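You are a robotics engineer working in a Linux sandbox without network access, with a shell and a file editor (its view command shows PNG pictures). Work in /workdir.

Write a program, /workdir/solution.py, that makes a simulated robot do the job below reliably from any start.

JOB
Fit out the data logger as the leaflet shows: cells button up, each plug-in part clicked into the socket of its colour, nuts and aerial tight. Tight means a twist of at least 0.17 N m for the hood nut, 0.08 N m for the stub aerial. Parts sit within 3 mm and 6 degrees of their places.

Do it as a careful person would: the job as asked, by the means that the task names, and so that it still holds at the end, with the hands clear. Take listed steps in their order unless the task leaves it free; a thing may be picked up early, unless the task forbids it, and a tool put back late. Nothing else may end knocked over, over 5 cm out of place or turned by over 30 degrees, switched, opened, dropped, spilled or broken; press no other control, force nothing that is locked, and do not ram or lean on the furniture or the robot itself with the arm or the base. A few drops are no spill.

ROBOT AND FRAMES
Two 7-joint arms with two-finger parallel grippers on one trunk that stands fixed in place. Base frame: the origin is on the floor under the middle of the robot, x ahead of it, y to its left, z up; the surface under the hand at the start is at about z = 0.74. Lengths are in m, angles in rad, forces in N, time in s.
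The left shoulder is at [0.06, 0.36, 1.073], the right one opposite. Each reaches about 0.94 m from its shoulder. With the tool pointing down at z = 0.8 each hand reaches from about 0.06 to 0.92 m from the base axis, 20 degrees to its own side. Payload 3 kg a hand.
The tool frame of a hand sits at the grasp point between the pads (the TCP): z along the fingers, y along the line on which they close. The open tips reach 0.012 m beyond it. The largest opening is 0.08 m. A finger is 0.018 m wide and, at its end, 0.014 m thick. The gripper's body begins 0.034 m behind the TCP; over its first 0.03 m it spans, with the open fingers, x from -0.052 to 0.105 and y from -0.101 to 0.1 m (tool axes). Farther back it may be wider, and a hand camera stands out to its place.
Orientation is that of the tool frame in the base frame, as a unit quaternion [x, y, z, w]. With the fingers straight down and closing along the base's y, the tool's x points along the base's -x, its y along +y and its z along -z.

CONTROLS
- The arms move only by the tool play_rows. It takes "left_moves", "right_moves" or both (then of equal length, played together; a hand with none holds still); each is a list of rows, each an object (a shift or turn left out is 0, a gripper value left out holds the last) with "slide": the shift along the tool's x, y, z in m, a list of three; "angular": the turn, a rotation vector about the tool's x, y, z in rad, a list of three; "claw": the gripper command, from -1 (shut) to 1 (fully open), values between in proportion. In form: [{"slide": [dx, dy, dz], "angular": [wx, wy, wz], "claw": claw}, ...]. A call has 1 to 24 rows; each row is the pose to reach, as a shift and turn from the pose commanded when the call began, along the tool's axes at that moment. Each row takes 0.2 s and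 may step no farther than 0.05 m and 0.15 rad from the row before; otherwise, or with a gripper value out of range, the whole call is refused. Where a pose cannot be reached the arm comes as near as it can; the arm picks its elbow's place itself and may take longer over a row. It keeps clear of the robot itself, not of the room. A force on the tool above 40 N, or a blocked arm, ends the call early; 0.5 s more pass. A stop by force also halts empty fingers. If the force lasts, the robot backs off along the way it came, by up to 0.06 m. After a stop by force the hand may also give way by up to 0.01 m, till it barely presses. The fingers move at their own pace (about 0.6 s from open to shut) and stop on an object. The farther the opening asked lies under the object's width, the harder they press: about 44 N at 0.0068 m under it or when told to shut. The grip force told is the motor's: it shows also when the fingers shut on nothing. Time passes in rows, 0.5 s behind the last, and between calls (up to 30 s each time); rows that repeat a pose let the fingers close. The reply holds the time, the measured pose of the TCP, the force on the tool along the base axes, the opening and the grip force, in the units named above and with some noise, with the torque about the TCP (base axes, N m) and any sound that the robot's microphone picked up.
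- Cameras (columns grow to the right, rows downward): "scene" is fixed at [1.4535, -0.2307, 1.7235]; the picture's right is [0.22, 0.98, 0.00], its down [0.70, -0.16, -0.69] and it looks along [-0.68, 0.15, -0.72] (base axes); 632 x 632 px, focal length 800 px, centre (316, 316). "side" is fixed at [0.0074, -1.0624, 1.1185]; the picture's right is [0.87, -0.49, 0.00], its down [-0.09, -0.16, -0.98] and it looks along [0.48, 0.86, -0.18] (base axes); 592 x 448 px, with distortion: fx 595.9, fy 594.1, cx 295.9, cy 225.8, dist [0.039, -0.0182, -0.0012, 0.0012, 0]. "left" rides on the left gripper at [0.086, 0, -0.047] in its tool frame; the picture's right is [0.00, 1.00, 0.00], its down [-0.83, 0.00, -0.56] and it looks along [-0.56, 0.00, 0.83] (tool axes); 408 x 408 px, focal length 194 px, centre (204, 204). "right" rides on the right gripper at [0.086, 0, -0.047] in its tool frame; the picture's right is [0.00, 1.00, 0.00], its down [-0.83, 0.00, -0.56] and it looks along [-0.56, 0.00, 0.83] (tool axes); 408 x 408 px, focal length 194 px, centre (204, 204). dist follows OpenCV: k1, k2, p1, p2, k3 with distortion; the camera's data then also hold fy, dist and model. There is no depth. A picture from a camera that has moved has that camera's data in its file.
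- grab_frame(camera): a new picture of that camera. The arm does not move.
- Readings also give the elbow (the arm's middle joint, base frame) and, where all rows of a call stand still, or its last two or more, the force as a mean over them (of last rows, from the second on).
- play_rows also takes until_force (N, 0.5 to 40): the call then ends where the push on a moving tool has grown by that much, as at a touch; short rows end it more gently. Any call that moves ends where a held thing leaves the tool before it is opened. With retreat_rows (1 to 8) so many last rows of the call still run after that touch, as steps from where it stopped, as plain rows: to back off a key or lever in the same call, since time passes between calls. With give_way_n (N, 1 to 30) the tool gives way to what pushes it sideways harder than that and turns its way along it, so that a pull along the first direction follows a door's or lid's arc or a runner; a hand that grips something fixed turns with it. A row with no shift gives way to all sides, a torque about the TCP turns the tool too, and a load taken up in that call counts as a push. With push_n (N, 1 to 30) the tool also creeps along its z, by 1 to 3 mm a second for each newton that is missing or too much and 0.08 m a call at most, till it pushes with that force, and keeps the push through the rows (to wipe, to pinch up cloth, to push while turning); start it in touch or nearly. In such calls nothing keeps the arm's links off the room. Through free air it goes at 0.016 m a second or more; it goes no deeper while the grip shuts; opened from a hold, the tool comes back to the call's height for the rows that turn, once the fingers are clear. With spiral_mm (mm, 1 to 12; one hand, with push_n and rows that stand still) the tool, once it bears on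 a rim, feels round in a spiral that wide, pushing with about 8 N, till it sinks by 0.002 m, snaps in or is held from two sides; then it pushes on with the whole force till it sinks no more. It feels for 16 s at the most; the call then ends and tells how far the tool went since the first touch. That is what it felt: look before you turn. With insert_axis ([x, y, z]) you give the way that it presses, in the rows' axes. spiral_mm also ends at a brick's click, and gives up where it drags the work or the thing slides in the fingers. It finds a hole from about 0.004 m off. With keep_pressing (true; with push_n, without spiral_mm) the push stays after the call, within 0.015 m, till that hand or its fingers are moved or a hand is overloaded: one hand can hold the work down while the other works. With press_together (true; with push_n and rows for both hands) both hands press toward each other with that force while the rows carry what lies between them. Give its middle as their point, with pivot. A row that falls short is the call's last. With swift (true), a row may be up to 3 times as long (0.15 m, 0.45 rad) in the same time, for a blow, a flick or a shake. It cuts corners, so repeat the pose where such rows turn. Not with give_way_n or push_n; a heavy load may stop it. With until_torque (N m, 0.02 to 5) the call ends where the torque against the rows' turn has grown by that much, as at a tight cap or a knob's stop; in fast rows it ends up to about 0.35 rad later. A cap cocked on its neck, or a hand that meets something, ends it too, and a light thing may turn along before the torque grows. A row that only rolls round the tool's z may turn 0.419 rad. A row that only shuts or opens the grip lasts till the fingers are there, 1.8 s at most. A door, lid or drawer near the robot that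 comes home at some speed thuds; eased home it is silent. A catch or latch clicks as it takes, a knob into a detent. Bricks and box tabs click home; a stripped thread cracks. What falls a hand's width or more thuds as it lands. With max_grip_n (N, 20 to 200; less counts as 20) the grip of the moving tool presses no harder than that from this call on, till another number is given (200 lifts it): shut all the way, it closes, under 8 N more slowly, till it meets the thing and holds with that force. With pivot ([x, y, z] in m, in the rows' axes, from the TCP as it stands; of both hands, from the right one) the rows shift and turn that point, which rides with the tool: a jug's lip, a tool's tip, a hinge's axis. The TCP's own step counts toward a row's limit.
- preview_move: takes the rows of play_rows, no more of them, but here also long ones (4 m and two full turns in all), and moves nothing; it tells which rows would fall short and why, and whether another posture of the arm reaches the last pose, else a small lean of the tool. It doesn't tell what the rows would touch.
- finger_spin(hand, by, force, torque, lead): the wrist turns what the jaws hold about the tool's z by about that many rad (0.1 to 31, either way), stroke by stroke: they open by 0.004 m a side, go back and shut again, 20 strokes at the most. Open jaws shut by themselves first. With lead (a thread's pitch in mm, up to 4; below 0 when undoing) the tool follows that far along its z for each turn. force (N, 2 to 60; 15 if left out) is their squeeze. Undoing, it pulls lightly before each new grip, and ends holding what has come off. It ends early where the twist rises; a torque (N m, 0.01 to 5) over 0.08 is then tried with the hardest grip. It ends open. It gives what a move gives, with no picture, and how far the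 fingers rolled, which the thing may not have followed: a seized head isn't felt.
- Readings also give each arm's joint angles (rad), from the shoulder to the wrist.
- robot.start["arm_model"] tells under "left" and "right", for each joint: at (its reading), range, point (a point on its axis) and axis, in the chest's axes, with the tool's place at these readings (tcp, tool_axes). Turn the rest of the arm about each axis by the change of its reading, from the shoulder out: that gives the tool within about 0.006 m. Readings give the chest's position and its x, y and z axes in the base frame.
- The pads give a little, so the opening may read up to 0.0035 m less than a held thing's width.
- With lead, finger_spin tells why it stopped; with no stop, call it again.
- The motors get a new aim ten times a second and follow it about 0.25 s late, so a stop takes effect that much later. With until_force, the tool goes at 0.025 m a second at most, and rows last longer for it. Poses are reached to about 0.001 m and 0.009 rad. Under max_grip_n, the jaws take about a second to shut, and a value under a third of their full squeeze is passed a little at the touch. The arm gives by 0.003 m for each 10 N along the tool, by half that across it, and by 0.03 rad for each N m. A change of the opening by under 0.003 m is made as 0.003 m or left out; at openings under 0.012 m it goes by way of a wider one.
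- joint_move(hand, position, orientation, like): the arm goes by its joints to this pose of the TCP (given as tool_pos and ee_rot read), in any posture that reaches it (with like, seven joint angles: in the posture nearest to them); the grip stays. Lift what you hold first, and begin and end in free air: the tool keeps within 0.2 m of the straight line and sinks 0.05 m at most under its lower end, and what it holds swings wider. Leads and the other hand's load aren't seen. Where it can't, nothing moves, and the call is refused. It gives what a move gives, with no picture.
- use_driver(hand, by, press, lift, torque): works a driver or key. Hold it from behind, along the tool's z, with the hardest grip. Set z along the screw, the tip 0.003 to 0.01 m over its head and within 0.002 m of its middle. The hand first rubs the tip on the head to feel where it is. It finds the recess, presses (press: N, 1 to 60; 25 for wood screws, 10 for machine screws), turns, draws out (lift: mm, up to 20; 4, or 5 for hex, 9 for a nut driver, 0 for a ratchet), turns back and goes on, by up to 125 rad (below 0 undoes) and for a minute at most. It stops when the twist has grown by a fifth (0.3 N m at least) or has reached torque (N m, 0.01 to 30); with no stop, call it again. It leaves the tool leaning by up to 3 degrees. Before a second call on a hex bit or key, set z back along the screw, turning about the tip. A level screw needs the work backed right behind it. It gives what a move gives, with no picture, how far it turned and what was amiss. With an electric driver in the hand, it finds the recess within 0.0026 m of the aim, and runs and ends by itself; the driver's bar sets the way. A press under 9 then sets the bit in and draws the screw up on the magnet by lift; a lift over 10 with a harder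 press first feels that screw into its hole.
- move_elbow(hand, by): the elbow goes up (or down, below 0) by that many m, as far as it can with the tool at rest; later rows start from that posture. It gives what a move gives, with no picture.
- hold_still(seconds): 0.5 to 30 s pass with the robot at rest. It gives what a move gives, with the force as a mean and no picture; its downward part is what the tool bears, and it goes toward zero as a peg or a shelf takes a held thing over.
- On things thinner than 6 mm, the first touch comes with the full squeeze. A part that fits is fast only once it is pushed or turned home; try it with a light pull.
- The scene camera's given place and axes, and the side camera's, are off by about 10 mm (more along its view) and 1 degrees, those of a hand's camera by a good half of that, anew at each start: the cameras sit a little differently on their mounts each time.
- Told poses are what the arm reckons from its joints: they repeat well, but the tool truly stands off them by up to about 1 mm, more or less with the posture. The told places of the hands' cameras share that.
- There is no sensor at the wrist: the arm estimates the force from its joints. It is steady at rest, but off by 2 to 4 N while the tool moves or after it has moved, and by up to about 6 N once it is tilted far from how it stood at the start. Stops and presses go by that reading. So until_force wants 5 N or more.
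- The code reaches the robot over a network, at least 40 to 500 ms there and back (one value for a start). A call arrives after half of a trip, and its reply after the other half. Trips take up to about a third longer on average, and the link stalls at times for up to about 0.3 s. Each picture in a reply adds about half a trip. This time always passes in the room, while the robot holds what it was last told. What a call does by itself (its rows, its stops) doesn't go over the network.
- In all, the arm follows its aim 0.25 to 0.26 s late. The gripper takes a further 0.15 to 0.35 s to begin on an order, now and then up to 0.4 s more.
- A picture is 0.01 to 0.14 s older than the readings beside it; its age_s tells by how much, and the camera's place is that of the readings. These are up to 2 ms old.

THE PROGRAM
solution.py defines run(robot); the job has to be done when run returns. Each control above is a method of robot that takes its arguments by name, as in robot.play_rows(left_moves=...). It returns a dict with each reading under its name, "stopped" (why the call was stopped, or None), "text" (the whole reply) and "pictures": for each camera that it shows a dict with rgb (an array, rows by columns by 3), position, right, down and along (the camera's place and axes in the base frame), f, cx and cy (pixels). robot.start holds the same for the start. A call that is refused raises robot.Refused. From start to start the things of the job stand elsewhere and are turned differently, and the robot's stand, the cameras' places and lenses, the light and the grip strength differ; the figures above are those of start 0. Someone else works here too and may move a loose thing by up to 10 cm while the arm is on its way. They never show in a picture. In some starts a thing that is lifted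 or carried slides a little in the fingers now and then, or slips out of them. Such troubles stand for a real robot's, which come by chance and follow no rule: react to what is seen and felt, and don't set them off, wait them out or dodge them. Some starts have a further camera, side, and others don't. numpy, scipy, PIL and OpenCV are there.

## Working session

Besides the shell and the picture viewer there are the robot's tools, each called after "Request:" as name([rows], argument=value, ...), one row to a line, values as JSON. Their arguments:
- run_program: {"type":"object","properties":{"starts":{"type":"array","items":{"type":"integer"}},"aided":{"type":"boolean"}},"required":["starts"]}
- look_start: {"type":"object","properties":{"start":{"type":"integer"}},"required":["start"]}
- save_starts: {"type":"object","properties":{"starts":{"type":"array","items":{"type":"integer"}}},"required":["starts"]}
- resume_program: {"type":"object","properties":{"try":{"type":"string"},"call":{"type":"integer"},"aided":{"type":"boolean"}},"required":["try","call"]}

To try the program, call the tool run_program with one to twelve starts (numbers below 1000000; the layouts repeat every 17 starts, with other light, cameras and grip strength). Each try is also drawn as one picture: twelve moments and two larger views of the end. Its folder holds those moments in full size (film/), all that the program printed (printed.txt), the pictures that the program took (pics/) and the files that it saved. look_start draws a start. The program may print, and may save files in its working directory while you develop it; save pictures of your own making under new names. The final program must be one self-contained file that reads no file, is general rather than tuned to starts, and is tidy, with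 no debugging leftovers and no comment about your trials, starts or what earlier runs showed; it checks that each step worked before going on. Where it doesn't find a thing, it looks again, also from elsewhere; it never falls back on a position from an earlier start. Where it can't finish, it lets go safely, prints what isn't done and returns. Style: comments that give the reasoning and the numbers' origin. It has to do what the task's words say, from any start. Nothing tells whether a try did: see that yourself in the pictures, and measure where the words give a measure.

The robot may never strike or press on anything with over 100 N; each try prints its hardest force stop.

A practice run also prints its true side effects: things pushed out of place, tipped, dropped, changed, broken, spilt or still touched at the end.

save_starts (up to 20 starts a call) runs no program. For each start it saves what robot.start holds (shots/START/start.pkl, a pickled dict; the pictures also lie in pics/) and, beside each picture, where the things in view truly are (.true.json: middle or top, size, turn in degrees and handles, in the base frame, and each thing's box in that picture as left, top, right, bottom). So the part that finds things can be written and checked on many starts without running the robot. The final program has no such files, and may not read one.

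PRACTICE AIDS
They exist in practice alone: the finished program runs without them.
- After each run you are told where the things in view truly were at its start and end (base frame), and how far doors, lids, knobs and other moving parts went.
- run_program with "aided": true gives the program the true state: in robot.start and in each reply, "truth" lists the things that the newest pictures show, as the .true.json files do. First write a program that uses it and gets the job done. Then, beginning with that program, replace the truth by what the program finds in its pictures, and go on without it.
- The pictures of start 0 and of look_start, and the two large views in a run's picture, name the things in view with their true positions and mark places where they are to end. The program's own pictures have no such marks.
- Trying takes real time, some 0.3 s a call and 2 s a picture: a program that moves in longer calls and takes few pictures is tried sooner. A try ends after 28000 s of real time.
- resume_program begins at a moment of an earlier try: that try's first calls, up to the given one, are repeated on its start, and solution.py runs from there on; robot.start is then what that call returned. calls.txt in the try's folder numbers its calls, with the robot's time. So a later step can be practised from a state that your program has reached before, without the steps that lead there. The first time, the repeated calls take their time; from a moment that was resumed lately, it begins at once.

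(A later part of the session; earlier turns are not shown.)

Request:
run_program(starts=[2,4,7,9,11,14], aided=true)

```text
start 2: the program ran to its end; ended at 132 s after 87 calls; force stops 0; side effects: none; picture: runs/009_start2/film.png
truly, at the start (base frame, m): lithium cell middle [0.815, -0.075, 0.775], turned -90.0 degrees; lithium cell middle [0.815, -0.13, 0.775], turned -90.0 degrees; lithium cell middle [0.886, -0.162, 0.765], turned -160.0 degrees; lithium cell middle [0.875, -0.283, 0.765], turned 30.0 degrees; desiccant canister middle [0.734, -0.143, 0.768], turned 155.0 degrees; circuit board middle [0.807, 0.09, 0.768], turned -90.0 degrees; logger hood middle [0.7, 0.327, 0.797], turned 5.0 degrees; terminal plug middle [0.598, -0.336, 0.746], turned -6.0 degrees; terminal plug middle [0.549, -0.173, 0.756], turned 153.0 degrees; terminal plug middle [0.634, -0.086, 0.756], turned -113.0 degrees; terminal plug middle [0.587, -0.088, 0.756], turned -180.0 degrees; blade fuse middle [0.462, -0.196, 0.746], turned -179.0 degrees; memory module middle [0.519, -0.238, 0.746], turned -39.0 degrees; radio module middle [0.692, -0.118, 0.756], turned -13.0 degrees; hood nut middle [0.78, -0.252, 0.76], turned -18.0 degrees; hood nut middle [0.697, -0.215, 0.76], turned -158.0 degrees
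truly, at the end (base frame, m): lithium cell middle [0.815, -0.075, 0.775], turned -90.0 degrees; lithium cell middle [0.815, -0.13, 0.775], turned -90.0 degrees; lithium cell middle [0.886, -0.162, 0.765], turned -160.0 degrees; lithium cell middle [0.875, -0.283, 0.765], turned 30.0 degrees; desiccant canister middle [0.734, -0.143, 0.768], turned 155.0 degrees; circuit board middle [0.807, 0.09, 0.768], turned -90.0 degrees; logger hood middle [0.7, 0.327, 0.797], turned 5.0 degrees; terminal plug middle [0.598, -0.336, 0.746], turned -6.0 degrees; terminal plug middle [0.549, -0.173, 0.756], turned 153.0 degrees; terminal plug middle [0.634, -0.086, 0.756], turned -113.0 degrees; terminal plug middle [0.587, -0.088, 0.756], turned -180.0 degrees; blade fuse middle [0.462, -0.196, 0.746], turned -179.0 degrees; memory module middle [0.519, -0.238, 0.746], turned -39.0 degrees; radio module middle [0.692, -0.118, 0.756], turned -13.0 degrees; hood nut middle [0.78, -0.252, 0.76], turned -18.0 degrees; hood nut middle [0.697, -0.215, 0.76], turned -158.0 degrees
02]
hood [-0.7  0.3 -0.7 -0.6  2.9 -5.8] [-0.7  0.2 -0.8 -2.   2.6 -1.7] [ 0.  0. -0.  0.  0.  0. -0.]
base [-2.5  2.  -1.4  1.3  2.4  7.1] [-2.5  1.9 -1.4  1.3  2.4  7.1] [ 0.15 -0.02 -0.22  0.02  0.18 -0.04 -0.08]
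base [ 0.2 -0.  -0.  -3.6  1.  -3.9] [ 0.2 -0.1 -0.  -3.6  1.  -3.9] [ 0.09 -0.   -0.17 -0.01  0.14 -0.   -0.05]
base [ 0.1 -0.3  0.5  4.3 -1.7  3.6] [ 0.1 -0.4  0.5  4.2 -1.7  1.6] [ 0.08 -0.01 -0.12  0.01  0.09 -0.   -0.05]
survey [ 0.8  0.6  0.5 -2.  -0.6  0.3] [-0.5  0.2  0.4  0.  -0.6  0. ] [ 0.11 -0.   -0.12  0.    0.04  0.01 -0.03]
survey [ 0.8 -0.2 -0.7  1.7 -1.1 -2.2] [ 0.7 -0.1 -0.6  1.7  1.2 -2.2] [ 0.06  0.   -0.08 -0.    0.05  0.01 -0.03]
survey [-0.2 -0.4  0.7 -4.   2.   6. ] [ 0.   0.1  0.3 -4.   4.   4. ] [ 0.02  0.   -0.03 -0.    0.02  0.01 -0.01]
survey [-0.6  0.   0.1 -8.  -4.  -6. ] [-0.6 -0.1 -0.  -6.  -4.  -6. ] [-0.   -0.    0.    0.01 -0.01 -0.01  0.01]
survey [-0.2 -1.   0.1 10.2 -1.1  0.7] [-0.3 -0.8  0.1 10.4 -1.1  2.7] [-0.   -0.01 -0.    0.01  0.01 -0.01 -0.01]
survey [ 0.6 -0.1  0.4 -7.5  1.3  3.4] [-0.1  0.1  0.3 -7.5  1.3  3.4] [ 0.02 -0.   -0.02  0.   -0.    0.    0.  ]
close [ 0.7  0.4  0.2  8.2  1.1 -0.9] [ 0.6  0.4  0.1  6.2 -1.2 -1.2] [ 0.02  0.   -0.02  0.    0.01 -0.01 -0.01]
close [-0.2 -0.5  0.3 -3.4  1.1 -4.5] [-0.2  0.   0.3  0.3  1.1 -2. ] [-0.03 -0.    0.02  0.   -0.01  0.    0.01]
close [ 0.  -0.4 -0.   0.3  1.1 -2. ] [ 0.1  0.  -0.1  0.3  1.1 -2. ] [ 0.02 -0.   -0.02  0.    0.01 -0.   -0.  ]
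close [ 0.  -0.8 -0.3 -1.5  3.  -4.2] [-0.2  0.2  0.2  0.3  1.1 -2. ] [ 0.02 -0.   -0.02  0.    0.01 -0.   -0.01]
close [ 0.7 -0.1 -0.2 -0.5  1.1  4. ] [ 0.6 -0.2 -0.2 -0.8  1.1  6. ] [ 0.08  0.   -0.07 -0.    0.06  0.   -0.05]
close [ 0.3 -0.4  0.6  0.8 -3.2 -5.9] [ 0.4 -0.3  0.6  0.5 -1.2 -4. ] [ 0.04 -0.   -0.04  0.    0.04  0.   -0.02]
close [-0.3  0.  -0.9 -2.5 -1.2  3.7] [-0.2  0.1 -0.9 -4.2 -1.2  1.5] [ 0.    0.   -0.    0.   -0.01 -0.    0.  ]
close [-0.8  0.4  0.2  2.2 -1.2 -1.7] [-0.7  0.2  0.2  4.2 -1.2 -1.5] [-0.   -0.    0.    0.   -0.   -0.01  0.  ]
close [ 0.5 -0.1 -0.1  0.  -0.9  0. ] [ 0.3 -0.2 -0.1  0.   1.1  0. ] [ 0.01  0.   -0.02  0.    0.02  0.   -0.01]
close [-0.7 -0.3 -0.1 -4.  -1.2 -0.5] [-0.2  0.1 -0.  -4.  -3.2 -0.5] [ 0.02 -0.   -0.02  0.    0.02 -0.   -0.01]
close [-0.2 -0.3 -0.7 -4.  -1.2 -0.5] [ 0.  -0.1 -0.2  0.   5.   0. ] [ 0.03  0.   -0.04 -0.    0.04  0.01 -0.03]
close [ 0.4  0.2 -0.1  0.  -1.2  0. ] [ 0.6  0.2  0.1  0.  -1.2  0. ] [ 0.02 -0.   -0.03  0.01  0.03 -0.01 -0.01]

start 4: the program ran to its end; ended at 92 s after 87 calls; force stops 0; side effects: none; picture: runs/009_start4/film.png
truly, at the start (base frame, m): lithium cell middle [0.785, -0.135, 0.775], turned -104.0 degrees; lithium cell middle [0.632, -0.074, 0.775], turned 67.0 degrees; lithium cell middle [0.765, -0.185, 0.775], turned -90.0 degrees; lithium cell middle [0.802, -0.261, 0.775], turned -88.0 degrees; desiccant canister middle [0.679, -0.196, 0.768], turned -114.0 degrees; circuit board middle [0.757, 0.09, 0.768], turned -90.0 degrees; logger hood middle [0.705, 0.398, 0.796], turned -2.0 degrees; terminal plug middle [0.504, -0.221, 0.756], turned -12.0 degrees; terminal plug middle [0.558, -0.129, 0.756], turned 100.0 degrees; terminal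 plug middle [0.59, -0.12, 0.763], turned -90.0 degrees; terminal plug middle [0.468, -0.114, 0.746], turned -48.0 degrees; blade fuse middle [0.543, -0.089, 0.756], turned -179.0 degrees; memory module middle [0.568, -0.294, 0.746], turned 143.0 degrees; radio module middle [0.697, -0.152, 0.756], turned -63.0 degrees; hood nut middle [0.692, -0.102, 0.76], turned -137.0 degrees; hood nut middle [0.72, -0.227, 0.76], turned -179.0 degrees
truly, at the end (base frame, m): lithium cell middle [0.785, -0.135, 0.775], turned -104.0 degrees; lithium cell middle [0.632, -0.074, 0.775], turned 67.0 degrees; lithium cell middle [0.765, -0.185, 0.775], turned -90.0 degrees; lithium cell middle [0.802, -0.261, 0.775], turned -88.0 degrees; desiccant canister middle [0.679, -0.196, 0.768], turned -114.0 degrees; circuit board middle [0.757, 0.09, 0.768], turned -90.0 degrees; logger hood middle [0.705, 0.398, 0.796], turned -2.0 degrees; terminal plug middle [0.504, -0.221, 0.756], turned -12.0 degrees; terminal plug middle [0.558, -0.129, 0.756], turned 100.0 degrees; terminal plug middle [0.59, -0.12, 0.763], turned -90.0 degrees; terminal plug middle [0.468, -0.114, 0.746], turned -48.0 degrees; blade fuse middle [0.543, -0.089, 0.756], turned -179.0 degrees; memory module middle [0.568, -0.294, 0.746], turned 143.0 degrees; radio module middle [0.697, -0.152, 0.756], turned -63.0 degrees; hood nut middle [0.692, -0.102, 0.76], turned -137.0 degrees; hood nut middle [0.72, -0.227, 0.76], turned -179.0 degrees
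  0.4 -0.2 -7.1  3.8 -7.1] [ 0.1  0.4 -0.1 -6.5  3.9 -3.2] [ 0.01  0.   -0.02 -0.    0.01  0.01 -0.01]
base [-0.1 -0.1  0.3 -1.1 -1.8 -0.9] [ 0.   0.7 -0.  -2.7 -0.1  1.7] [ 0.21 -0.02 -0.27  0.01  0.19 -0.04 -0.1 ]
base [-0.5 -0.9  0.3  5.8  1.  -1.1] [-0.4 -0.7 -0.4  5.8  1.  -1.1] [ 0.14 -0.02 -0.2   0.01  0.15 -0.02 -0.07]
base [ 0.1  0.4 -0.   2.   2.3 -0.2] [ 0.1  0.4  0.1  1.6  2.3 -4.2] [ 0.11 -0.   -0.14 -0.    0.09  0.   -0.05]
survey [ 0.5  0.6 -0.2 -1.6 -0.6  2.3] [ 0.6 -0.5  0.8  0.3 -2.6  2. ] [ 0.13 -0.   -0.14 -0.01  0.03  0.01 -0.02]
survey [ 0.5  0.  -0.1 -4.2 -1.1 -1.5] [ 0.2  0.8 -0.7 -4.   1.2  0.5] [ 0.08  0.   -0.09 -0.    0.04  0.01 -0.02]
survey [-0.3  0.2 -0.4 -4.  -2.   4. ] [ 0.1 -0.  -0.2 -4.   0.   4. ] [ 0.03  0.   -0.03 -0.    0.02  0.   -0.01]
survey [-0.4 -0.4 -0.   4.   4.   4. ] [-0.5 -0.5  0.1  6.   2.   2. ] [-0.01 -0.    0.01  0.   -0.    0.   -0.  ]
survey [-0.2  0.4 -0.5 -7.3  0.9 -9.1] [-0.6  0.5 -0.6 -7.3 -1.1 -9.1] [ 0.   -0.   -0.    0.   -0.   -0.    0.01]
survey [-0.   0.1 -0.2  2.3 -0.6  1.6] [ 0.3  0.  -0.1  2.3 -0.6  1.6] [ 0.02 -0.   -0.02  0.    0.   -0.   -0.  ]
close [ 0.   0.1  0.2  2.  -5.2  0.3] [-0.5  0.2  0.7  0.  -5.2  0. ] [ 0.08 -0.   -0.08  0.    0.   -0.01 -0.  ]
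close [ 0.5  0.  -0.9  1.5  5.   4.2] [ 0.4 -0.3 -0.9  3.4  3.   4.5] [-0.02  0.    0.02 -0.    0.03 -0.   -0.03]
close [ 0.5 -0.3  0.3 -3.7 -1.2 -2.5] [ 0.6 -0.2  0.3 -5.7  1.1 -2.8] [ 0.06 -0.   -0.05 -0.    0.03  0.   -0.01]
close [-0.6 -0.2 -0.2  2.5  1.1 -3.7] [-0.2 -0.2 -0.3  4.5  1.1 -3.4] [ 0.03 -0.   -0.03  0.    0.03 -0.01 -0.02]
close [ 0.3 -0.4  0.1  3.4 -0.9  4.5] [ 0.4 -0.4  0.1  5.4 -0.9  4.8] [ 0.06  0.   -0.06  0.    0.07 -0.   -0.06]
close [ 0.3  0.3 -0.  -2.5 -1.2  3.7] [ 0.4  0.4 -0.  -2.5 -0.9  3.7] [ 0.05  0.   -0.05 -0.    0.04  0.   -0.03]
close [ 1.   0.  -0.6  0.  -2.  -4. ] [ 0.9  0.1 -1.1 -4.   0.  -4. ] [ 0.12  0.   -0.14 -0.    0.12 -0.   -0.07]
close [ 0.4  0.6 -0.2 -6.   0.  -4. ] [ 0.2  0.3 -0.2 -4.   0.  -4. ] [ 0.11 -0.   -0.12 -0.    0.09 -0.   -0.05]
close [ 0.1 -0.1  0.2  6.  -4.   6. ] [ 0.   0.   0.2  6.  -2.   6. ] [ 0.08 -0.01 -0.11  0.01  0.1  -0.01 -0.06]
close [-0.4  0.2 -0.  -7.7 -0.9 -3. ] [-0.4  0.2  0.3 -7.7 -1.2 -3. ] [ 0.04 -0.   -0.04  0.01  0.02 -0.01 -0.01]
close [-0.1  0.6 -0.8  6.   3.   0.8] [-0.1  0.4 -0.3  5.7  3.   2.8] [ 0.03  0.   -0.03  0.    0.04 -0.   -0.03]
close [-0.1 -0.2 -0.3 -0.3 -1.2  2. ] [ 0.2 -0.5 -0.5 -2.2 -1.2  1.7] [ 0.04 -0.   -0.05  0.    0.05 -0.01 -0.03]

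start 7: the program ran to its end; ended at 92 s after 87 calls; force stops 0; side effects: none; picture: runs/009_start7/film.png
truly, at the start (base frame, m): lithium cell middle [0.775, -0.21, 0.775], turned 92.0 degrees; lithium cell middle [0.766, -0.261, 0.775], turned -76.0 degrees; lithium cell middle [0.755, -0.321, 0.775], turned -6.0 degrees; lithium cell middle [0.67, -0.458, 0.753], turned 3.0 degrees; desiccant canister middle [0.723, -0.453, 0.75], turned -178.0 degrees; circuit board middle [0.757, -0.06, 0.768], turned -90.0 degrees; logger hood middle [0.645, 0.205, 0.797], turned 0.0 degrees; terminal plug middle [0.554, -0.381, 0.756], turned -67.0 degrees; terminal plug middle [0.524, -0.239, 0.756], turned 12.0 degrees; terminal plug middle [0.552, -0.272, 0.756], turned 167.0 degrees; terminal plug middle [0.571, -0.309, 0.756], turned 158.0 degrees; blade fuse middle [0.589, -0.229, 0.756], turned -82.0 degrees; memory module middle [0.461, -0.426, 0.746], turned 136.0 degrees; radio module middle [0.653, -0.352, 0.756], turned -78.0 degrees; hood nut middle [0.707, -0.264, 0.76], turned -143.0 degrees; hood nut middle [0.663, -0.259, 0.76], turned 159.0 degrees
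truly, at the end (base frame, m): lithium cell middle [0.775, -0.21, 0.775], turned 92.0 degrees; lithium cell middle [0.766, -0.261, 0.775], turned -76.0 degrees; lithium cell middle [0.755, -0.321, 0.775], turned -6.0 degrees; lithium cell middle [0.67, -0.458, 0.753], turned 3.0 degrees; desiccant canister middle [0.723, -0.453, 0.75], turned -178.0 degrees; circuit board middle [0.757, -0.06, 0.768], turned -90.0 degrees; logger hood middle [0.645, 0.205, 0.797], turned 0.0 degrees; terminal plug middle [0.554, -0.381, 0.756], turned -67.0 degrees; terminal plug middle [0.524, -0.239, 0.756], turned 12.0 degrees; terminal plug middle [0.552, -0.272, 0.756], turned 167.0 degrees; terminal plug middle [0.571, -0.309, 0.756], turned 158.0 degrees; blade fuse middle [0.589, -0.229, 0.756], turned -82.0 degrees; memory module middle [0.461, -0.426, 0.746], turned 136.0 degrees; radio module middle [0.653, -0.352, 0.756], turned -78.0 degrees; hood nut middle [0.707, -0.264, 0.76], turned -143.0 degrees; hood nut middle [0.663, -0.259, 0.76], turned 159.0 degrees
  0.1 -0.4  2.3  3.7  2.1] [ 0.4  0.2 -0.1  2.6  3.7  4. ] [ 0.04  0.   -0.04 -0.01  0.01  0.01 -0.  ]
base [-0.9  0.8 -0.3  0.3 -2.3  4.9] [-1.   1.  -0.4 -2.7  0.2  4.5] [ 0.24 -0.02 -0.26  0.01  0.14 -0.04 -0.09]
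base [-0.6 -0.  -0.  -3.3 -3.   1. ] [-0.6  0.1 -0.1 -1.7 -2.5 -1.9] [ 0.17 -0.01 -0.19  0.01  0.11 -0.02 -0.06]
base [ 0.7 -0.2  0.6  3.6  2.3 -4.3] [ 0.7 -0.3  0.6  3.8  2.3 -2.3] [ 0.13 -0.   -0.14 -0.    0.07  0.01 -0.04]
survey [ 0.7 -0.1 -0.2 -6.3  1.3 -0.9] [ 0.5 -0.3 -0.3 -4.3  1.3 -1.3] [ 0.07  0.   -0.07 -0.    0.    0.    0.  ]
survey [ 0.2  0.6  0.2  0.5 -3.   4. ] [ 0.1  0.8  0.   0.5 -1.1  4. ] [ 0.04 -0.   -0.04  0.    0.02 -0.   -0.01]
survey [-0.3  0.2  0.1  0.  -6.  -6. ] [-0.1  0.  -0.   0.  -4.  -6. ] [ 0.01 -0.01 -0.01  0.01  0.01 -0.01  0.  ]
survey [ 1.  -0.4  0.3 -4.   4.   4. ] [ 0.9 -0.6  0.4 -2.   4.   4. ] [-0.03  0.    0.04 -0.   -0.03  0.01  0.01]
survey [-0.7  0.3 -0.6  4.2  5.2  1.5] [-0.2  0.1 -0.4  4.5  3.2  3.4] [-0.06  0.    0.06 -0.   -0.02  0.    0.01]
survey [-0.1  0.3 -1.4  2.3 -2.6  1.6] [-0.2  0.4 -0.6  2.3 -2.9  1.6] [-0.08 -0.    0.08  0.01 -0.   -0.01  0.  ]
close [ 0.9  0.1  0.4 -5.4 -1.2 -4.7] [ 0.5  0.  -0.  -7.1 -3.2 -7. ] [-0.03  0.    0.02  0.   -0.05 -0.01  0.05]
close [ 0.2  0.  -0.7  0.   1.1  0. ] [ 0.1  0.4 -0.6  2.  -0.9  0.3] [-0.33  0.01  0.35 -0.01  0.11  0.01 -0.08]
close [ 0.1 -0.2  0.6  2.  -0.9  0.3] [ 0.1 -0.4 -0.4  2.  -0.9  0.3] [-0.31 -0.01  0.29  0.01 -0.13 -0.01  0.1 ]
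close [-0.9  0.4  0.   2.   4.   4. ] [-0.8  0.6 -0.2 -2.   6.   4. ] [-0.22 -0.01  0.23  0.   -0.15 -0.    0.1 ]
close [-0.8  0.3  0.2  0.  -2.   0. ] [-0.5 -0.4 -0.1  2.  -2.   0. ] [-0.27 -0.01  0.27  0.01 -0.17 -0.01  0.11]
close [ 0.3  0.   0.1  4.  -4.   0. ] [ 0.5  0.4  0.3  2.  -2.   0. ] [-0.2  -0.02  0.22  0.01 -0.18 -0.01  0.11]
close [ 0.2  0.  -0.3 -1.7  7.  -2.2] [-0.1  0.2  0.1  0.3  3.  -2. ] [-0.28 -0.01  0.26  0.   -0.26  0.    0.19]
close [ 0.3 -0.2  0.1 -1.7  3.  -2.2] [ 0.2 -0.5 -0.   0.3  3.  -2. ] [-0.22 -0.01  0.2   0.   -0.2  -0.01  0.15]
close [-0.4  0.4  0.6  0.3 -3.2 -2. ] [-0.3  0.4  0.6 -1.7 -1.2 -2.2] [-0.23 -0.02  0.23  0.01 -0.26 -0.02  0.18]
close [ 0.2  0.1 -0.5  1.2 -3.2  6.2] [ 0.1  0.  -0.2  1.2 -3.2  6.2] [-0.25 -0.01  0.24  0.01 -0.22 -0.02  0.15]
close [ 0.  -0.2  0.1 -2.2 -0.9  1.7] [-0.2 -0.3  0.1 -2.2 -0.9  1.7] [-0.21 -0.01  0.2   0.01 -0.18 -0.02  0.12]
close [ 0.1 -0.7 -0.  -0.3 -1.2  2. ] [ 0.2 -0.5 -0.1 -0.3 -0.9  2. ] [-0.2  -0.01  0.2   0.01 -0.22 -0.02  0.14]

start 9: the program ran to its end; ended at 124 s after 87 calls; force stops 0; side effects: none; picture: runs/009_start9/film.png
truly, at the start (base frame, m): lithium cell middle [0.765, -0.125, 0.775], turned -90.0 degrees; lithium cell middle [0.765, -0.18, 0.775], turned -90.0 degrees; lithium cell middle [0.82, -0.237, 0.765], turned -91.0 degrees; lithium cell middle [0.777, -0.316, 0.775], turned 152.0 degrees; desiccant canister middle [0.727, -0.344, 0.75], turned 176.0 degrees; circuit board middle [0.757, 0.04, 0.768], turned -90.0 degrees; logger hood middle [0.639, 0.365, 0.797], turned -179.0 degrees; terminal plug middle [0.604, -0.385, 0.746], turned -100.0 degrees; terminal plug middle [0.567, -0.135, 0.756], turned 26.0 degrees; terminal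 plug middle [0.5, -0.147, 0.756], turned -132.0 degrees; terminal plug middle [0.408, -0.218, 0.746], turned 19.0 degrees; blade fuse middle [0.489, -0.218, 0.756], turned 89.0 degrees; memory module middle [0.511, -0.341, 0.749], turned 156.0 degrees; radio module middle [0.669, -0.148, 0.756], turned 67.0 degrees; hood nut middle [0.667, -0.211, 0.76], turned -96.0 degrees; hood nut middle [0.737, -0.229, 0.76], turned -71.0 degrees
truly, at the end (base frame, m): lithium cell middle [0.765, -0.125, 0.775], turned -90.0 degrees; lithium cell middle [0.765, -0.18, 0.775], turned -90.0 degrees; lithium cell middle [0.82, -0.237, 0.765], turned -91.0 degrees; lithium cell middle [0.777, -0.316, 0.775], turned 152.0 degrees; desiccant canister middle [0.727, -0.344, 0.75], turned 176.0 degrees; circuit board middle [0.757, 0.04, 0.768], turned -90.0 degrees; logger hood middle [0.639, 0.365, 0.797], turned -179.0 degrees; terminal plug middle [0.604, -0.385, 0.746], turned -100.0 degrees; terminal plug middle [0.567, -0.135, 0.756], turned 26.0 degrees; terminal plug middle [0.5, -0.147, 0.756], turned -132.0 degrees; terminal plug middle [0.408, -0.218, 0.746], turned 19.0 degrees; blade fuse middle [0.489, -0.218, 0.756], turned 89.0 degrees; memory module middle [0.511, -0.341, 0.749], turned 156.0 degrees; radio module middle [0.669, -0.148, 0.756], turned 67.0 degrees; hood nut middle [0.667, -0.211, 0.76], turned -96.0 degrees; hood nut middle [0.737, -0.229, 0.76], turned -71.0 degrees
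 -0.4 -0.1  0.9 -0.9  0.1] [ 0.4 -0.5 -0.1  3.1 -0.5  1.8] [ 0.03  0.   -0.03 -0.    0.01  0.   -0.  ]
base [ 0.7  0.3  0.6  6.2 -2.7 -2.2] [ 0.8  0.3  0.4  2.9 -0.  -1. ] [ 0.2  -0.02 -0.24  0.01  0.16 -0.04 -0.09]
base [-0.1 -0.4 -0.4 -4.8  0.7  2.5] [-0.1 -0.3 -0.3 -3.2  1.5  0.5] [ 0.14 -0.01 -0.18  0.    0.12 -0.01 -0.06]
base [-0.   0.1 -0.4  4.3  2.3  3.6] [ 0.1  0.2 -0.3  6.   2.3 -0.5] [ 0.1  -0.   -0.11  0.    0.07  0.   -0.05]
survey [ 0.3  0.3  0.6 -6.6  5.3 -2.9] [ 0.2  0.   0.4 -4.6  3.3 -3.2] [ 0.09  0.   -0.09 -0.    0.01  0.01 -0.01]
survey [ 0.2  0.2  0.8 -1.7 -5.   2.2] [-0.   0.2  1.  -1.7 -3.   2.2] [ 0.05 -0.   -0.05  0.    0.02 -0.   -0.01]
survey [-0.6 -0.3 -0.4  4.   0.  -2. ] [-0.3 -0.4 -0.3  4.   2.  -2. ] [ 0.   -0.   -0.    0.    0.01 -0.   -0.  ]
survey [-0.1  0.3 -0.3  2.   0.  -2. ] [-0.1  0.4 -0.3  4.   0.  -2. ] [-0.04 -0.    0.04  0.   -0.03 -0.    0.02]
survey [ 0.4 -0.3 -0.4 -5.9  3.2  0.8] [ 0.3 -0.4 -0.1 -6.   0.9  0.8] [-0.04  0.    0.04  0.   -0.02 -0.    0.02]
survey [ 0.5 -0.3  0.1  3.9 -4.9 -0.7] [ 0.2 -0.4 -0.4  3.9 -4.9 -0.7] [-0.04 -0.    0.03  0.01  0.   -0.01 -0.  ]
close [-1.  -0.6 -1.2  1.7  1.1  2.2] [-1.  -0.1 -0.7 -0.3  1.1  2. ] [ 0.11 -0.   -0.11  0.    0.02 -0.01 -0.01]
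close [ 0.7  0.3  1.  -2.2 -0.9  1.7] [ 0.4  0.   0.8 -0.3 -0.9  2. ] [-0.02 -0.    0.02 -0.   -0.    0.   -0.  ]
close [ 0.  -0.5 -0.7 -0.3 -1.2  2. ] [-0.1 -0.2 -0.5 -0.3 -0.9  2. ] [ 0.05  0.   -0.05  0.    0.03 -0.   -0.03]
close [ 0.1  0.8  0.5 -2.2  1.1  1.7] [ 0.4  0.4  0.3 -0.3 -0.9  2. ] [ 0.01  0.   -0.01 -0.   -0.    0.    0.  ]
close [-1.1 -0.8 -0.4  0.5  3.  -4. ] [-1.  -0.3 -0.1  2.5  3.  -3.7] [-0.05 -0.    0.05  0.   -0.    0.    0.  ]
close [ 0.  -0.7 -0.2 -4.  -3.2 -0.5] [ 0.3 -0.3 -0.2 -4.  -1.2 -0.5] [-0.05  0.    0.04  0.   -0.06 -0.    0.05]
close [-0.5  0.2  0.   6.   4.   6. ] [-0.2  0.4  0.1  2.   6.   4. ] [ 0.01  0.   -0.01  0.    0.02  0.   -0.02]
close [-0.6  0.5  0.5 -2.  -2.  -6. ] [-0.4  0.2  0.6  2.  -2.  -8. ] [-0.02 -0.    0.02  0.   -0.01 -0.    0.02]
close [-0.7  0.2 -0.7 -4.  -4.   2. ] [-0.2  0.3 -0.2 -4.  -2.   2. ] [-0.    0.    0.    0.   -0.01 -0.    0.01]
close [ 0.7  0.1  0.3 -4.  -2.   2. ] [ 0.5  0.   0.  -4.  -2.   2. ] [ 0.01  0.   -0.01 -0.   -0.    0.   -0.  ]
close [-0.6  0.  -0.2  2.   0.   2. ] [-0.6 -0.2 -0.3  4.   0.   2. ] [-0.02 -0.    0.03  0.01 -0.02 -0.01  0.01]
close [ 0.2 -0.1 -0.4  4.  -4.   2. ] [ 0.2  0.  -0.1  4.   0.   2. ] [-0.01 -0.    0.01  0.01 -0.01 -0.01  0.  ]

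start 11: the program ran to its end; ended at 119 s after 87 calls; force stops 0; side effects: none; picture: runs/009_start11/film.png
truly, at the start (base frame, m): lithium cell middle [0.761, -0.039, 0.775], turned 65.0 degrees; lithium cell middle [0.765, -0.13, 0.775], turned -90.0 degrees; lithium cell middle [0.846, -0.175, 0.765], turned -135.0 degrees; lithium cell middle [0.802, -0.284, 0.765], turned 70.0 degrees; desiccant canister middle [0.719, -0.144, 0.768], turned -74.0 degrees; circuit board middle [0.757, 0.09, 0.768], turned -90.0 degrees; logger hood middle [0.674, 0.389, 0.797], turned -3.0 degrees; terminal plug middle [0.401, -0.222, 0.746], turned 64.0 degrees; terminal plug middle [0.561, -0.137, 0.756], turned -173.0 degrees; terminal plug middle [0.544, -0.096, 0.756], turned -103.0 degrees; terminal plug middle [0.507, -0.11, 0.756], turned -174.0 degrees; blade fuse middle [0.51, -0.077, 0.756], turned 70.0 degrees; memory module middle [0.567, -0.267, 0.756], turned -64.0 degrees; radio module middle [0.628, -0.277, 0.753], turned -115.0 degrees; hood nut middle [0.705, -0.085, 0.76], turned -90.0 degrees; hood nut middle [0.667, -0.098, 0.76], turned 80.0 degrees
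truly, at the end (base frame, m): lithium cell middle [0.761, -0.039, 0.775], turned 65.0 degrees; lithium cell middle [0.765, -0.13, 0.775], turned -90.0 degrees; lithium cell middle [0.846, -0.175, 0.765], turned -135.0 degrees; lithium cell middle [0.802, -0.284, 0.765], turned 70.0 degrees; desiccant canister middle [0.719, -0.144, 0.768], turned -74.0 degrees; circuit board middle [0.757, 0.09, 0.768], turned -90.0 degrees; logger hood middle [0.674, 0.389, 0.797], turned -3.0 degrees; terminal plug middle [0.401, -0.222, 0.746], turned 64.0 degrees; terminal plug middle [0.561, -0.137, 0.756], turned -173.0 degrees; terminal plug middle [0.544, -0.096, 0.756], turned -103.0 degrees; terminal plug middle [0.507, -0.11, 0.756], turned -174.0 degrees; blade fuse middle [0.51, -0.077, 0.756], turned 70.0 degrees; memory module middle [0.567, -0.267, 0.756], turned -64.0 degrees; radio module middle [0.628, -0.277, 0.753], turned -115.0 degrees; hood nut middle [0.705, -0.085, 0.76], turned -90.0 degrees; hood nut middle [0.667, -0.098, 0.76], turned 80.0 degrees
 [ 0.1 -0.  -0.4 -2.6  4.6 -3.7] [ 0.1 -0.  -0.3 -2.4  4.9 -1.4] [ 0.03  0.   -0.04 -0.01  0.01  0.01 -0.01]
base [ 1.2 -0.4 -0.1  4.9 -4.3 -2. ] [ 0.7  0.1 -0.   3.3 -2.6  0.6] [ 0.19 -0.02 -0.24  0.01  0.17 -0.04 -0.09]
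base [-0.3 -0.1  0.4 -4.9  5.1  0.3] [-0.8  0.2 -0.  -5.1  4.9 -1.5] [ 0.13 -0.   -0.18 -0.    0.13  0.   -0.06]
base [-0.1 -0.4 -0.7  4.2 -1.7  1.6] [-0.  -0.4 -0.6  6.2 -1.7  1.5] [ 0.1  -0.01 -0.12  0.01  0.08 -0.   -0.05]
survey [ -0.    0.6   0.7 -10.2   1.3  -0.2] [-0.3  0.4  1.  -8.2 -0.6 -0.6] [ 0.11 -0.   -0.11 -0.01  0.02  0.02 -0.01]
survey [ 0.6 -0.1 -0.4  6.2 -5.   1.2] [ 0.6  0.  -0.4  6.2 -1.1  1.2] [ 0.06 -0.   -0.06  0.    0.04 -0.   -0.03]
survey [-0.5 -0.1  0.8 -4.  -4.  -2. ] [-0.2 -0.4  0.5 -4.  -2.  -2. ] [ 0.01 -0.   -0.02  0.    0.01  0.   -0.  ]
survey [ 0.8 -0.2 -0.7  0.  -2.  -4. ] [ 0.7 -0.1 -0.5  2.  -2.  -2. ] [-0.03 -0.    0.03  0.   -0.02 -0.    0.01]
survey [ 0.4  0.3  0.3 -1.2 11.1  6.2] [-0.   0.1  0.5 -1.5  9.1  4.2] [-0.02  0.    0.02 -0.01 -0.01  0.01  0.  ]
survey [-0.2  0.  -0.5 -1.  -4.9 -5.9] [-0.3  0.1 -0.5 -0.7 -6.9 -3.9] [-0.   -0.   -0.    0.01 -0.   -0.01  0.  ]
close [-0.1 -0.5  0.3  4.   0.   2. ] [-0.2  0.   0.2  2.   2.   2. ] [ 0.11 -0.   -0.11  0.    0.08 -0.   -0.05]
close [-0.4 -0.1  0.1  0.   2.   2. ] [-0.7 -0.3 -0.1  2.   2.   2. ] [ 0.07 -0.   -0.07  0.    0.04 -0.   -0.03]
close [0.2 0.1 0.2 2.  0.  2. ] [0.3 0.2 0.1 0.  2.  2. ] [ 0.07 -0.   -0.07  0.    0.06  0.   -0.04]
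close [-0.4  0.3 -0.5 -4.  -1.2 -0.5] [-0.5  0.4 -0.3 -1.7 -3.2 -2.2] [-0.08 -0.    0.07 -0.   -0.06 -0.    0.05]
close [-0.4  0.4  0.2 -3.7 -3.2 -2.5] [-0.6  0.1  0.1 -2.  -3.2 -0.3] [-0.05 -0.    0.05  0.   -0.03 -0.01  0.03]
close [ 0.   0.1  0.3  2.2  3.  -1.7] [ 0.1 -0.3  0.2  0.3  3.  -2. ] [-0.05 -0.    0.04 -0.   -0.04  0.01  0.03]
close [ 0.3 -0.3 -0.1  0.   1.1  0. ] [ 0.2 -0.1  0.1  0.  -1.2  0. ] [-0.12 -0.    0.11 -0.   -0.07  0.    0.05]
close [ 0.4  0.1 -0.4 -2.   1.1 -0.3] [ 0.4 -0.1 -0.2  0.  -1.2  0. ] [-0.09  0.    0.08 -0.   -0.04 -0.    0.03]
close [-0.4 -0.3  0.2  4.   1.1  0.5] [-0.1  0.1  0.4  2.   1.1  0.3] [-0.07 -0.    0.07 -0.   -0.06  0.    0.04]
close [-0.6  0.1 -0.1  3.7  3.   2.5] [-0.6 -0.1 -0.   2.   3.   0.3] [-0.1  -0.    0.09  0.   -0.08  0.    0.06]
close [ 0.3 -0.2 -0.5 -4.  -3.2 -0.5] [ 0.3  0.  -0.3 -2.  -5.2 -0.3] [-0.05  0.    0.04  0.   -0.05 -0.01  0.04]
close [-0.6 -0.1 -0.1  2.   1.1  0.3] [-0.2  0.2 -0.   0.   3.   0. ] [-0.05 -0.    0.05 -0.   -0.05  0.01  0.04]

start 14: the program ran to its end; ended at 93 s after 84 calls; force stops 0; side effects: none; picture: runs/009_start14/film.png
truly, at the start (base frame, m): lithium cell middle [0.878, -0.104, 0.775], turned -65.0 degrees; lithium cell middle [0.817, -0.091, 0.775], turned 5.0 degrees; lithium cell middle [0.852, -0.228, 0.775], turned -26.0 degrees; lithium cell middle [0.94, -0.335, 0.753], turned 81.0 degrees; desiccant canister middle [0.785, -0.289, 0.768], turned -150.0 degrees; circuit board middle [0.857, 0.04, 0.768], turned -90.0 degrees; logger hood middle [0.745, 0.305, 0.797], turned 0.0 degrees; terminal plug middle [0.695, -0.305, 0.756], turned 23.0 degrees; terminal plug middle [0.6, -0.216, 0.756], turned -90.0 degrees; terminal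 plug middle [0.663, -0.203, 0.756], turned 106.0 degrees; terminal plug middle [0.589, -0.174, 0.756], turned 100.0 degrees; blade fuse middle [0.538, -0.218, 0.746], turned -99.0 degrees; memory module middle [0.667, -0.276, 0.756], turned 171.0 degrees; radio module middle [0.739, -0.287, 0.756], turned -4.0 degrees; hood nut middle [0.827, -0.304, 0.76], turned -56.0 degrees; hood nut middle [0.741, -0.172, 0.76], turned -25.0 degrees
truly, at the end (base frame, m): lithium cell middle [0.878, -0.104, 0.775], turned -65.0 degrees; lithium cell middle [0.817, -0.091, 0.775], turned 5.0 degrees; lithium cell middle [0.852, -0.228, 0.775], turned -26.0 degrees; lithium cell middle [0.94, -0.335, 0.753], turned 81.0 degrees; desiccant canister middle [0.785, -0.289, 0.768], turned -150.0 degrees; circuit board middle [0.857, 0.04, 0.768], turned -90.0 degrees; logger hood middle [0.745, 0.305, 0.797], turned 0.0 degrees; terminal plug middle [0.695, -0.305, 0.756], turned 23.0 degrees; terminal plug middle [0.6, -0.216, 0.756], turned -90.0 degrees; terminal plug middle [0.663, -0.203, 0.756], turned 106.0 degrees; terminal plug middle [0.589, -0.174, 0.756], turned 100.0 degrees; blade fuse middle [0.538, -0.218, 0.746], turned -99.0 degrees; memory module middle [0.667, -0.276, 0.756], turned 171.0 degrees; radio module middle [0.739, -0.287, 0.756], turned -4.0 degrees; hood nut middle [0.827, -0.304, 0.76], turned -56.0 degrees; hood nut middle [0.741, -0.172, 0.76], turned -25.0 degrees
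-0.05 -0.11]
hood [-1.3 -0.2  0.6  3.6 -2.5  8. ] [-1.3 -0.3  0.4  2.8 -1.7 -0.8] [ 0.07 -0.01 -0.09  0.01  0.05 -0.01 -0.02]
hood [-0.2 -0.3 -0.1 -2.8 -1.3  2.9] [-0.2  0.1 -0.2 -4.6  0.4  7. ] [-0.01 -0.    0.    0.    0.   -0.    0.  ]
base [-1.4  2.  -0.8 -2.7  0.2  4.5] [-1.3  1.9 -0.8 -2.7  0.2  4.5] [ 0.12 -0.01 -0.18  0.01  0.14 -0.03 -0.06]
no ik base
base [-0.  -0.2  0.3  6.  -1.7 -0.5] [-0.  -0.1  0.3  6.  -1.7 -0.5] [ 0.05 -0.01 -0.08  0.01  0.07 -0.01 -0.03]
survey [-0.7 -0.3  1.5 -0.7  1.3 -3.9] [-0.7 -0.3  1.2 -0.7  3.3 -3.9] [ 0.06 -0.   -0.07 -0.    0.03  0.01 -0.02]
survey [ 0.1  0.6  0.4  0.  -5.   0. ] [ 0.2  0.6  0.2  0.  -3.   0. ] [ 0.03 -0.   -0.04  0.01  0.03 -0.   -0.01]
survey [ 0.6  0.7  0.1  0.  -4.   0. ] [ 0.5  0.6 -0.4  0.  -2.   2. ] [ 0. -0. -0.  0.  0. -0. -0.]
survey [-0.2 -0.4  0.7 -2.   0.   2. ] [-0.3 -0.6  0.5  0.  -2.   2. ] [-0.02 -0.01  0.02  0.01 -0.02 -0.01  0.01]
survey [-0.4  0.4 -0.2 -3.7 11.1  2.5] [-0.1  0.3  0.2 -4.   9.1  0.5] [-0.02  0.    0.02 -0.01 -0.02  0.01  0.01]
survey [-0.1  0.3  0.2  0.3 -2.6  2. ] [-0.   0.3  0.1  0.3 -2.9  2. ] [-0.02 -0.    0.02  0.   -0.01 -0.    0.  ]
close [ 0.5  0.7  0.5  2.2 -1.2 -1.7] [ 0.5  0.6  0.5  2.2 -1.2 -1.7] [-0.03 -0.    0.02 -0.   -0.03 -0.    0.02]
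close [ 0.5 -0.7  0.1  0.5 -1.2 -4. ] [ 0.5 -0.4 -0.   2.2 -1.2 -1.7] [ 0.01  0.   -0.01  0.    0.01 -0.   -0.01]
close [-0.6 -0.5 -0.4  0.3  1.1 -2. ] [-0.4  0.  -0.4 -2.   3.  -0.3] [ 0.  0. -0. -0.  0.  0.  0.]
close [ 0.1  0.6 -1.  -4.2 -3.2  1.5] [-0.1  0.1  0.2 -5.9 -3.2 -0.8] [-0.01 -0.    0.    0.   -0.02 -0.    0.01]
close [ 0.7  0.  -1.2  6.5  3.  -3.2] [ 0.1  0.5 -1.1  8.2  3.  -0.9] [ 0.01  0.   -0.01 -0.    0.02  0.   -0.02]
close [ 0.1 -0.4 -0.1  0.  -5.2  0. ] [ 0.1  0.   0.1 -2.  -1.2 -0.3] [ 0.01 -0.   -0.01  0.    0.01 -0.   -0.  ]
close [-0.2 -0.5 -0.2  0.  -1.2  0. ] [-0.4 -0.2 -0.  -2.  -1.2 -0.3] [ 0.   -0.   -0.    0.   -0.   -0.01  0.  ]
close [ 0.6 -0.1  0.2 -4.  -1.2 -0.5] [ 0.6  0.1  0.2 -2.2 -1.2  1.7] [ 0.01 -0.   -0.02  0.    0.02 -0.   -0.01]
close [-0.2 -0.2 -0.1 -0.5  2.2  1.9] [-0.4  0.1 -0.6 -2.5  2.8  1.4] [-0.02 -0.    0.02  0.   -0.03  0.    0.02]
close [ 0.7 -0.2  1.   3.7  3.   2.5] [0.3 0.  1.2 1.7 5.  2.2] [-0.02 -0.    0.02 -0.   -0.02  0.01  0.01]
close [-0.2 -1.3 -0.7  5.9 -5.2  0.8] [-0.3 -1.2 -0.7  5.9 -5.2  0.8] [-0.01 -0.    0.01  0.01 -0.01 -0.01 -0.  ]
close [ 0.  -0.3 -0.9  1.  -3.6 -3.9] [ 0.2 -0.4 -0.8 -0.9 -3.6 -4.4] [-0.04 -0.    0.05  0.   -0.08 -0.    0.05]
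```

```bash
cd /workdir; ls runs; cat runs/*_start14/printed.txt
```

```text
002_start0
003_start0
004_start0
005_start0
006_start0
007_start0
008_start0
009_start11
009_start14
009_start2
009_start4
009_start7
009_start9
base [ 0.5 -0.3  0.1  0.3 -1.1  2. ] [ 0.5 -0.8 -0.   0.3 -1.1  2. ] [ 0.1  -0.01 -0.15  0.    0.1   0.   -0.05]
base [-0.7  0.4 -0.5 -4.7 -2.  -6.2] [-0.5  0.4 -0.5 -4.3 -1.5 -1.8] [ 0.04 -0.   -0.05  0.01  0.04 -0.   -0.03]
base [-0.2 -0.1  0.3  8.   1.1  3.6] [-0.3 -0.2  0.3  7.9  1.5  0.9] [ 0.12 -0.   -0.2  -0.01  0.15 -0.   -0.06]
base [ 0.6  0.4  0.2 -6.9  5.1 -2.5] [ 0.6  0.5  0.1 -5.4  3.8 -4.2] [ 0.19 -0.02 -0.27  0.01  0.22 -0.05 -0.11]
hood [-1.3 -0.2  0.6  3.6 -2.5  8. ] [-1.3 -0.3  0.4  2.8 -1.7 -0.8] [ 0.07 -0.01 -0.09  0.01  0.05 -0.01 -0.02]
hood [-0.2 -0.3 -0.1 -2.8 -1.3  2.9] [-0.2  0.1 -0.2 -4.6  0.4  7. ] [-0.01 -0.    0.    0.    0.   -0.    0.  ]
base [-1.4  2.  -0.8 -2.7  0.2  4.5] [-1.3  1.9 -0.8 -2.7  0.2  4.5] [ 0.12 -0.01 -0.18  0.01  0.14 -0.03 -0.06]
no ik base
base [-0.  -0.2  0.3  6.  -1.7 -0.5] [-0.  -0.1  0.3  6.  -1.7 -0.5] [ 0.05 -0.01 -0.08  0.01  0.07 -0.01 -0.03]
survey [-0.7 -0.3  1.5 -0.7  1.3 -3.9] [-0.7 -0.3  1.2 -0.7  3.3 -3.9] [ 0.06 -0.   -0.07 -0.    0.03  0.01 -0.02]
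survey [ 0.1  0.6  0.4  0.  -5.   0. ] [ 0.2  0.6  0.2  0.  -3.   0. ] [ 0.03 -0.   -0.04  0.01  0.03 -0.   -0.01]
survey [ 0.6  0.7  0.1  0.  -4.   0. ] [ 0.5  0.6 -0.4  0.  -2.   2. ] [ 0. -0. -0.  0.  0. -0. -0.]
survey [-0.2 -0.4  0.7 -2.   0.   2. ] [-0.3 -0.6  0.5  0.  -2.   2. ] [-0.02 -0.01  0.02  0.01 -0.02 -0.01  0.01]
survey [-0.4  0.4 -0.2 -3.7 11.1  2.5] [-0.1  0.3  0.2 -4.   9.1  0.5] [-0.02  0.    0.02 -0.01 -0.02  0.01  0.01]
survey [-0.1  0.3  0.2  0.3 -2.6  2. ] [-0.   0.3  0.1  0.3 -2.9  2. ] [-0.02 -0.    0.02  0.   -0.01 -0.    0.  ]
close [ 0.5  0.7  0.5  2.2 -1.2 -1.7] [ 0.5  0.6  0.5  2.2 -1.2 -1.7] [-0.03 -0.    0.02 -0.   -0.03 -0.    0.02]
close [ 0.5 -0.7  0.1  0.5 -1.2 -4. ] [ 0.5 -0.4 -0.   2.2 -1.2 -1.7] [ 0.01  0.   -0.01  0.    0.01 -0.   -0.01]
close [-0.6 -0.5 -0.4  0.3  1.1 -2. ] [-0.4  0.  -0.4 -2.   3.  -0.3] [ 0.  0. -0. -0.  0.  0.  0.]
close [ 0.1  0.6 -1.  -4.2 -3.2  1.5] [-0.1  0.1  0.2 -5.9 -3.2 -0.8] [-0.01 -0.    0.    0.   -0.02 -0.    0.01]
close [ 0.7  0.  -1.2  6.5  3.  -3.2] [ 0.1  0.5 -1.1  8.2  3.  -0.9] [ 0.01  0.   -0.01 -0.    0.02  0.   -0.02]
close [ 0.1 -0.4 -0.1  0.  -5.2  0. ] [ 0.1  0.   0.1 -2.  -1.2 -0.3] [ 0.01 -0.   -0.01  0.    0.01 -0.   -0.  ]
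close [-0.2 -0.5 -0.2  0.  -1.2  0. ] [-0.4 -0.2 -0.  -2.  -1.2 -0.3] [ 0.   -0.   -0.    0.   -0.   -0.01  0.  ]
close [ 0.6 -0.1  0.2 -4.  -1.2 -0.5] [ 0.6  0.1  0.2 -2.2 -1.2  1.7] [ 0.01 -0.   -0.02  0.    0.02 -0.   -0.01]
close [-0.2 -0.2 -0.1 -0.5  2.2  1.9] [-0.4  0.1 -0.6 -2.5  2.8  1.4] [-0.02 -0.    0.02  0.   -0.03  0.    0.02]
close [ 0.7 -0.2  1.   3.7  3.   2.5] [0.3 0.  1.2 1.7 5.  2.2] [-0.02 -0.    0.02 -0.   -0.02  0.01  0.01]
close [-0.2 -1.3 -0.7  5.9 -5.2  0.8] [-0.3 -1.2 -0.7  5.9 -5.2  0.8] [-0.01 -0.    0.01  0.01 -0.01 -0.01 -0.  ]
close [ 0.  -0.3 -0.9  1.  -3.6 -3.9] [ 0.2 -0.4 -0.8 -0.9 -3.6 -4.4] [-0.04 -0.    0.05  0.   -0.08 -0.    0.05]
```

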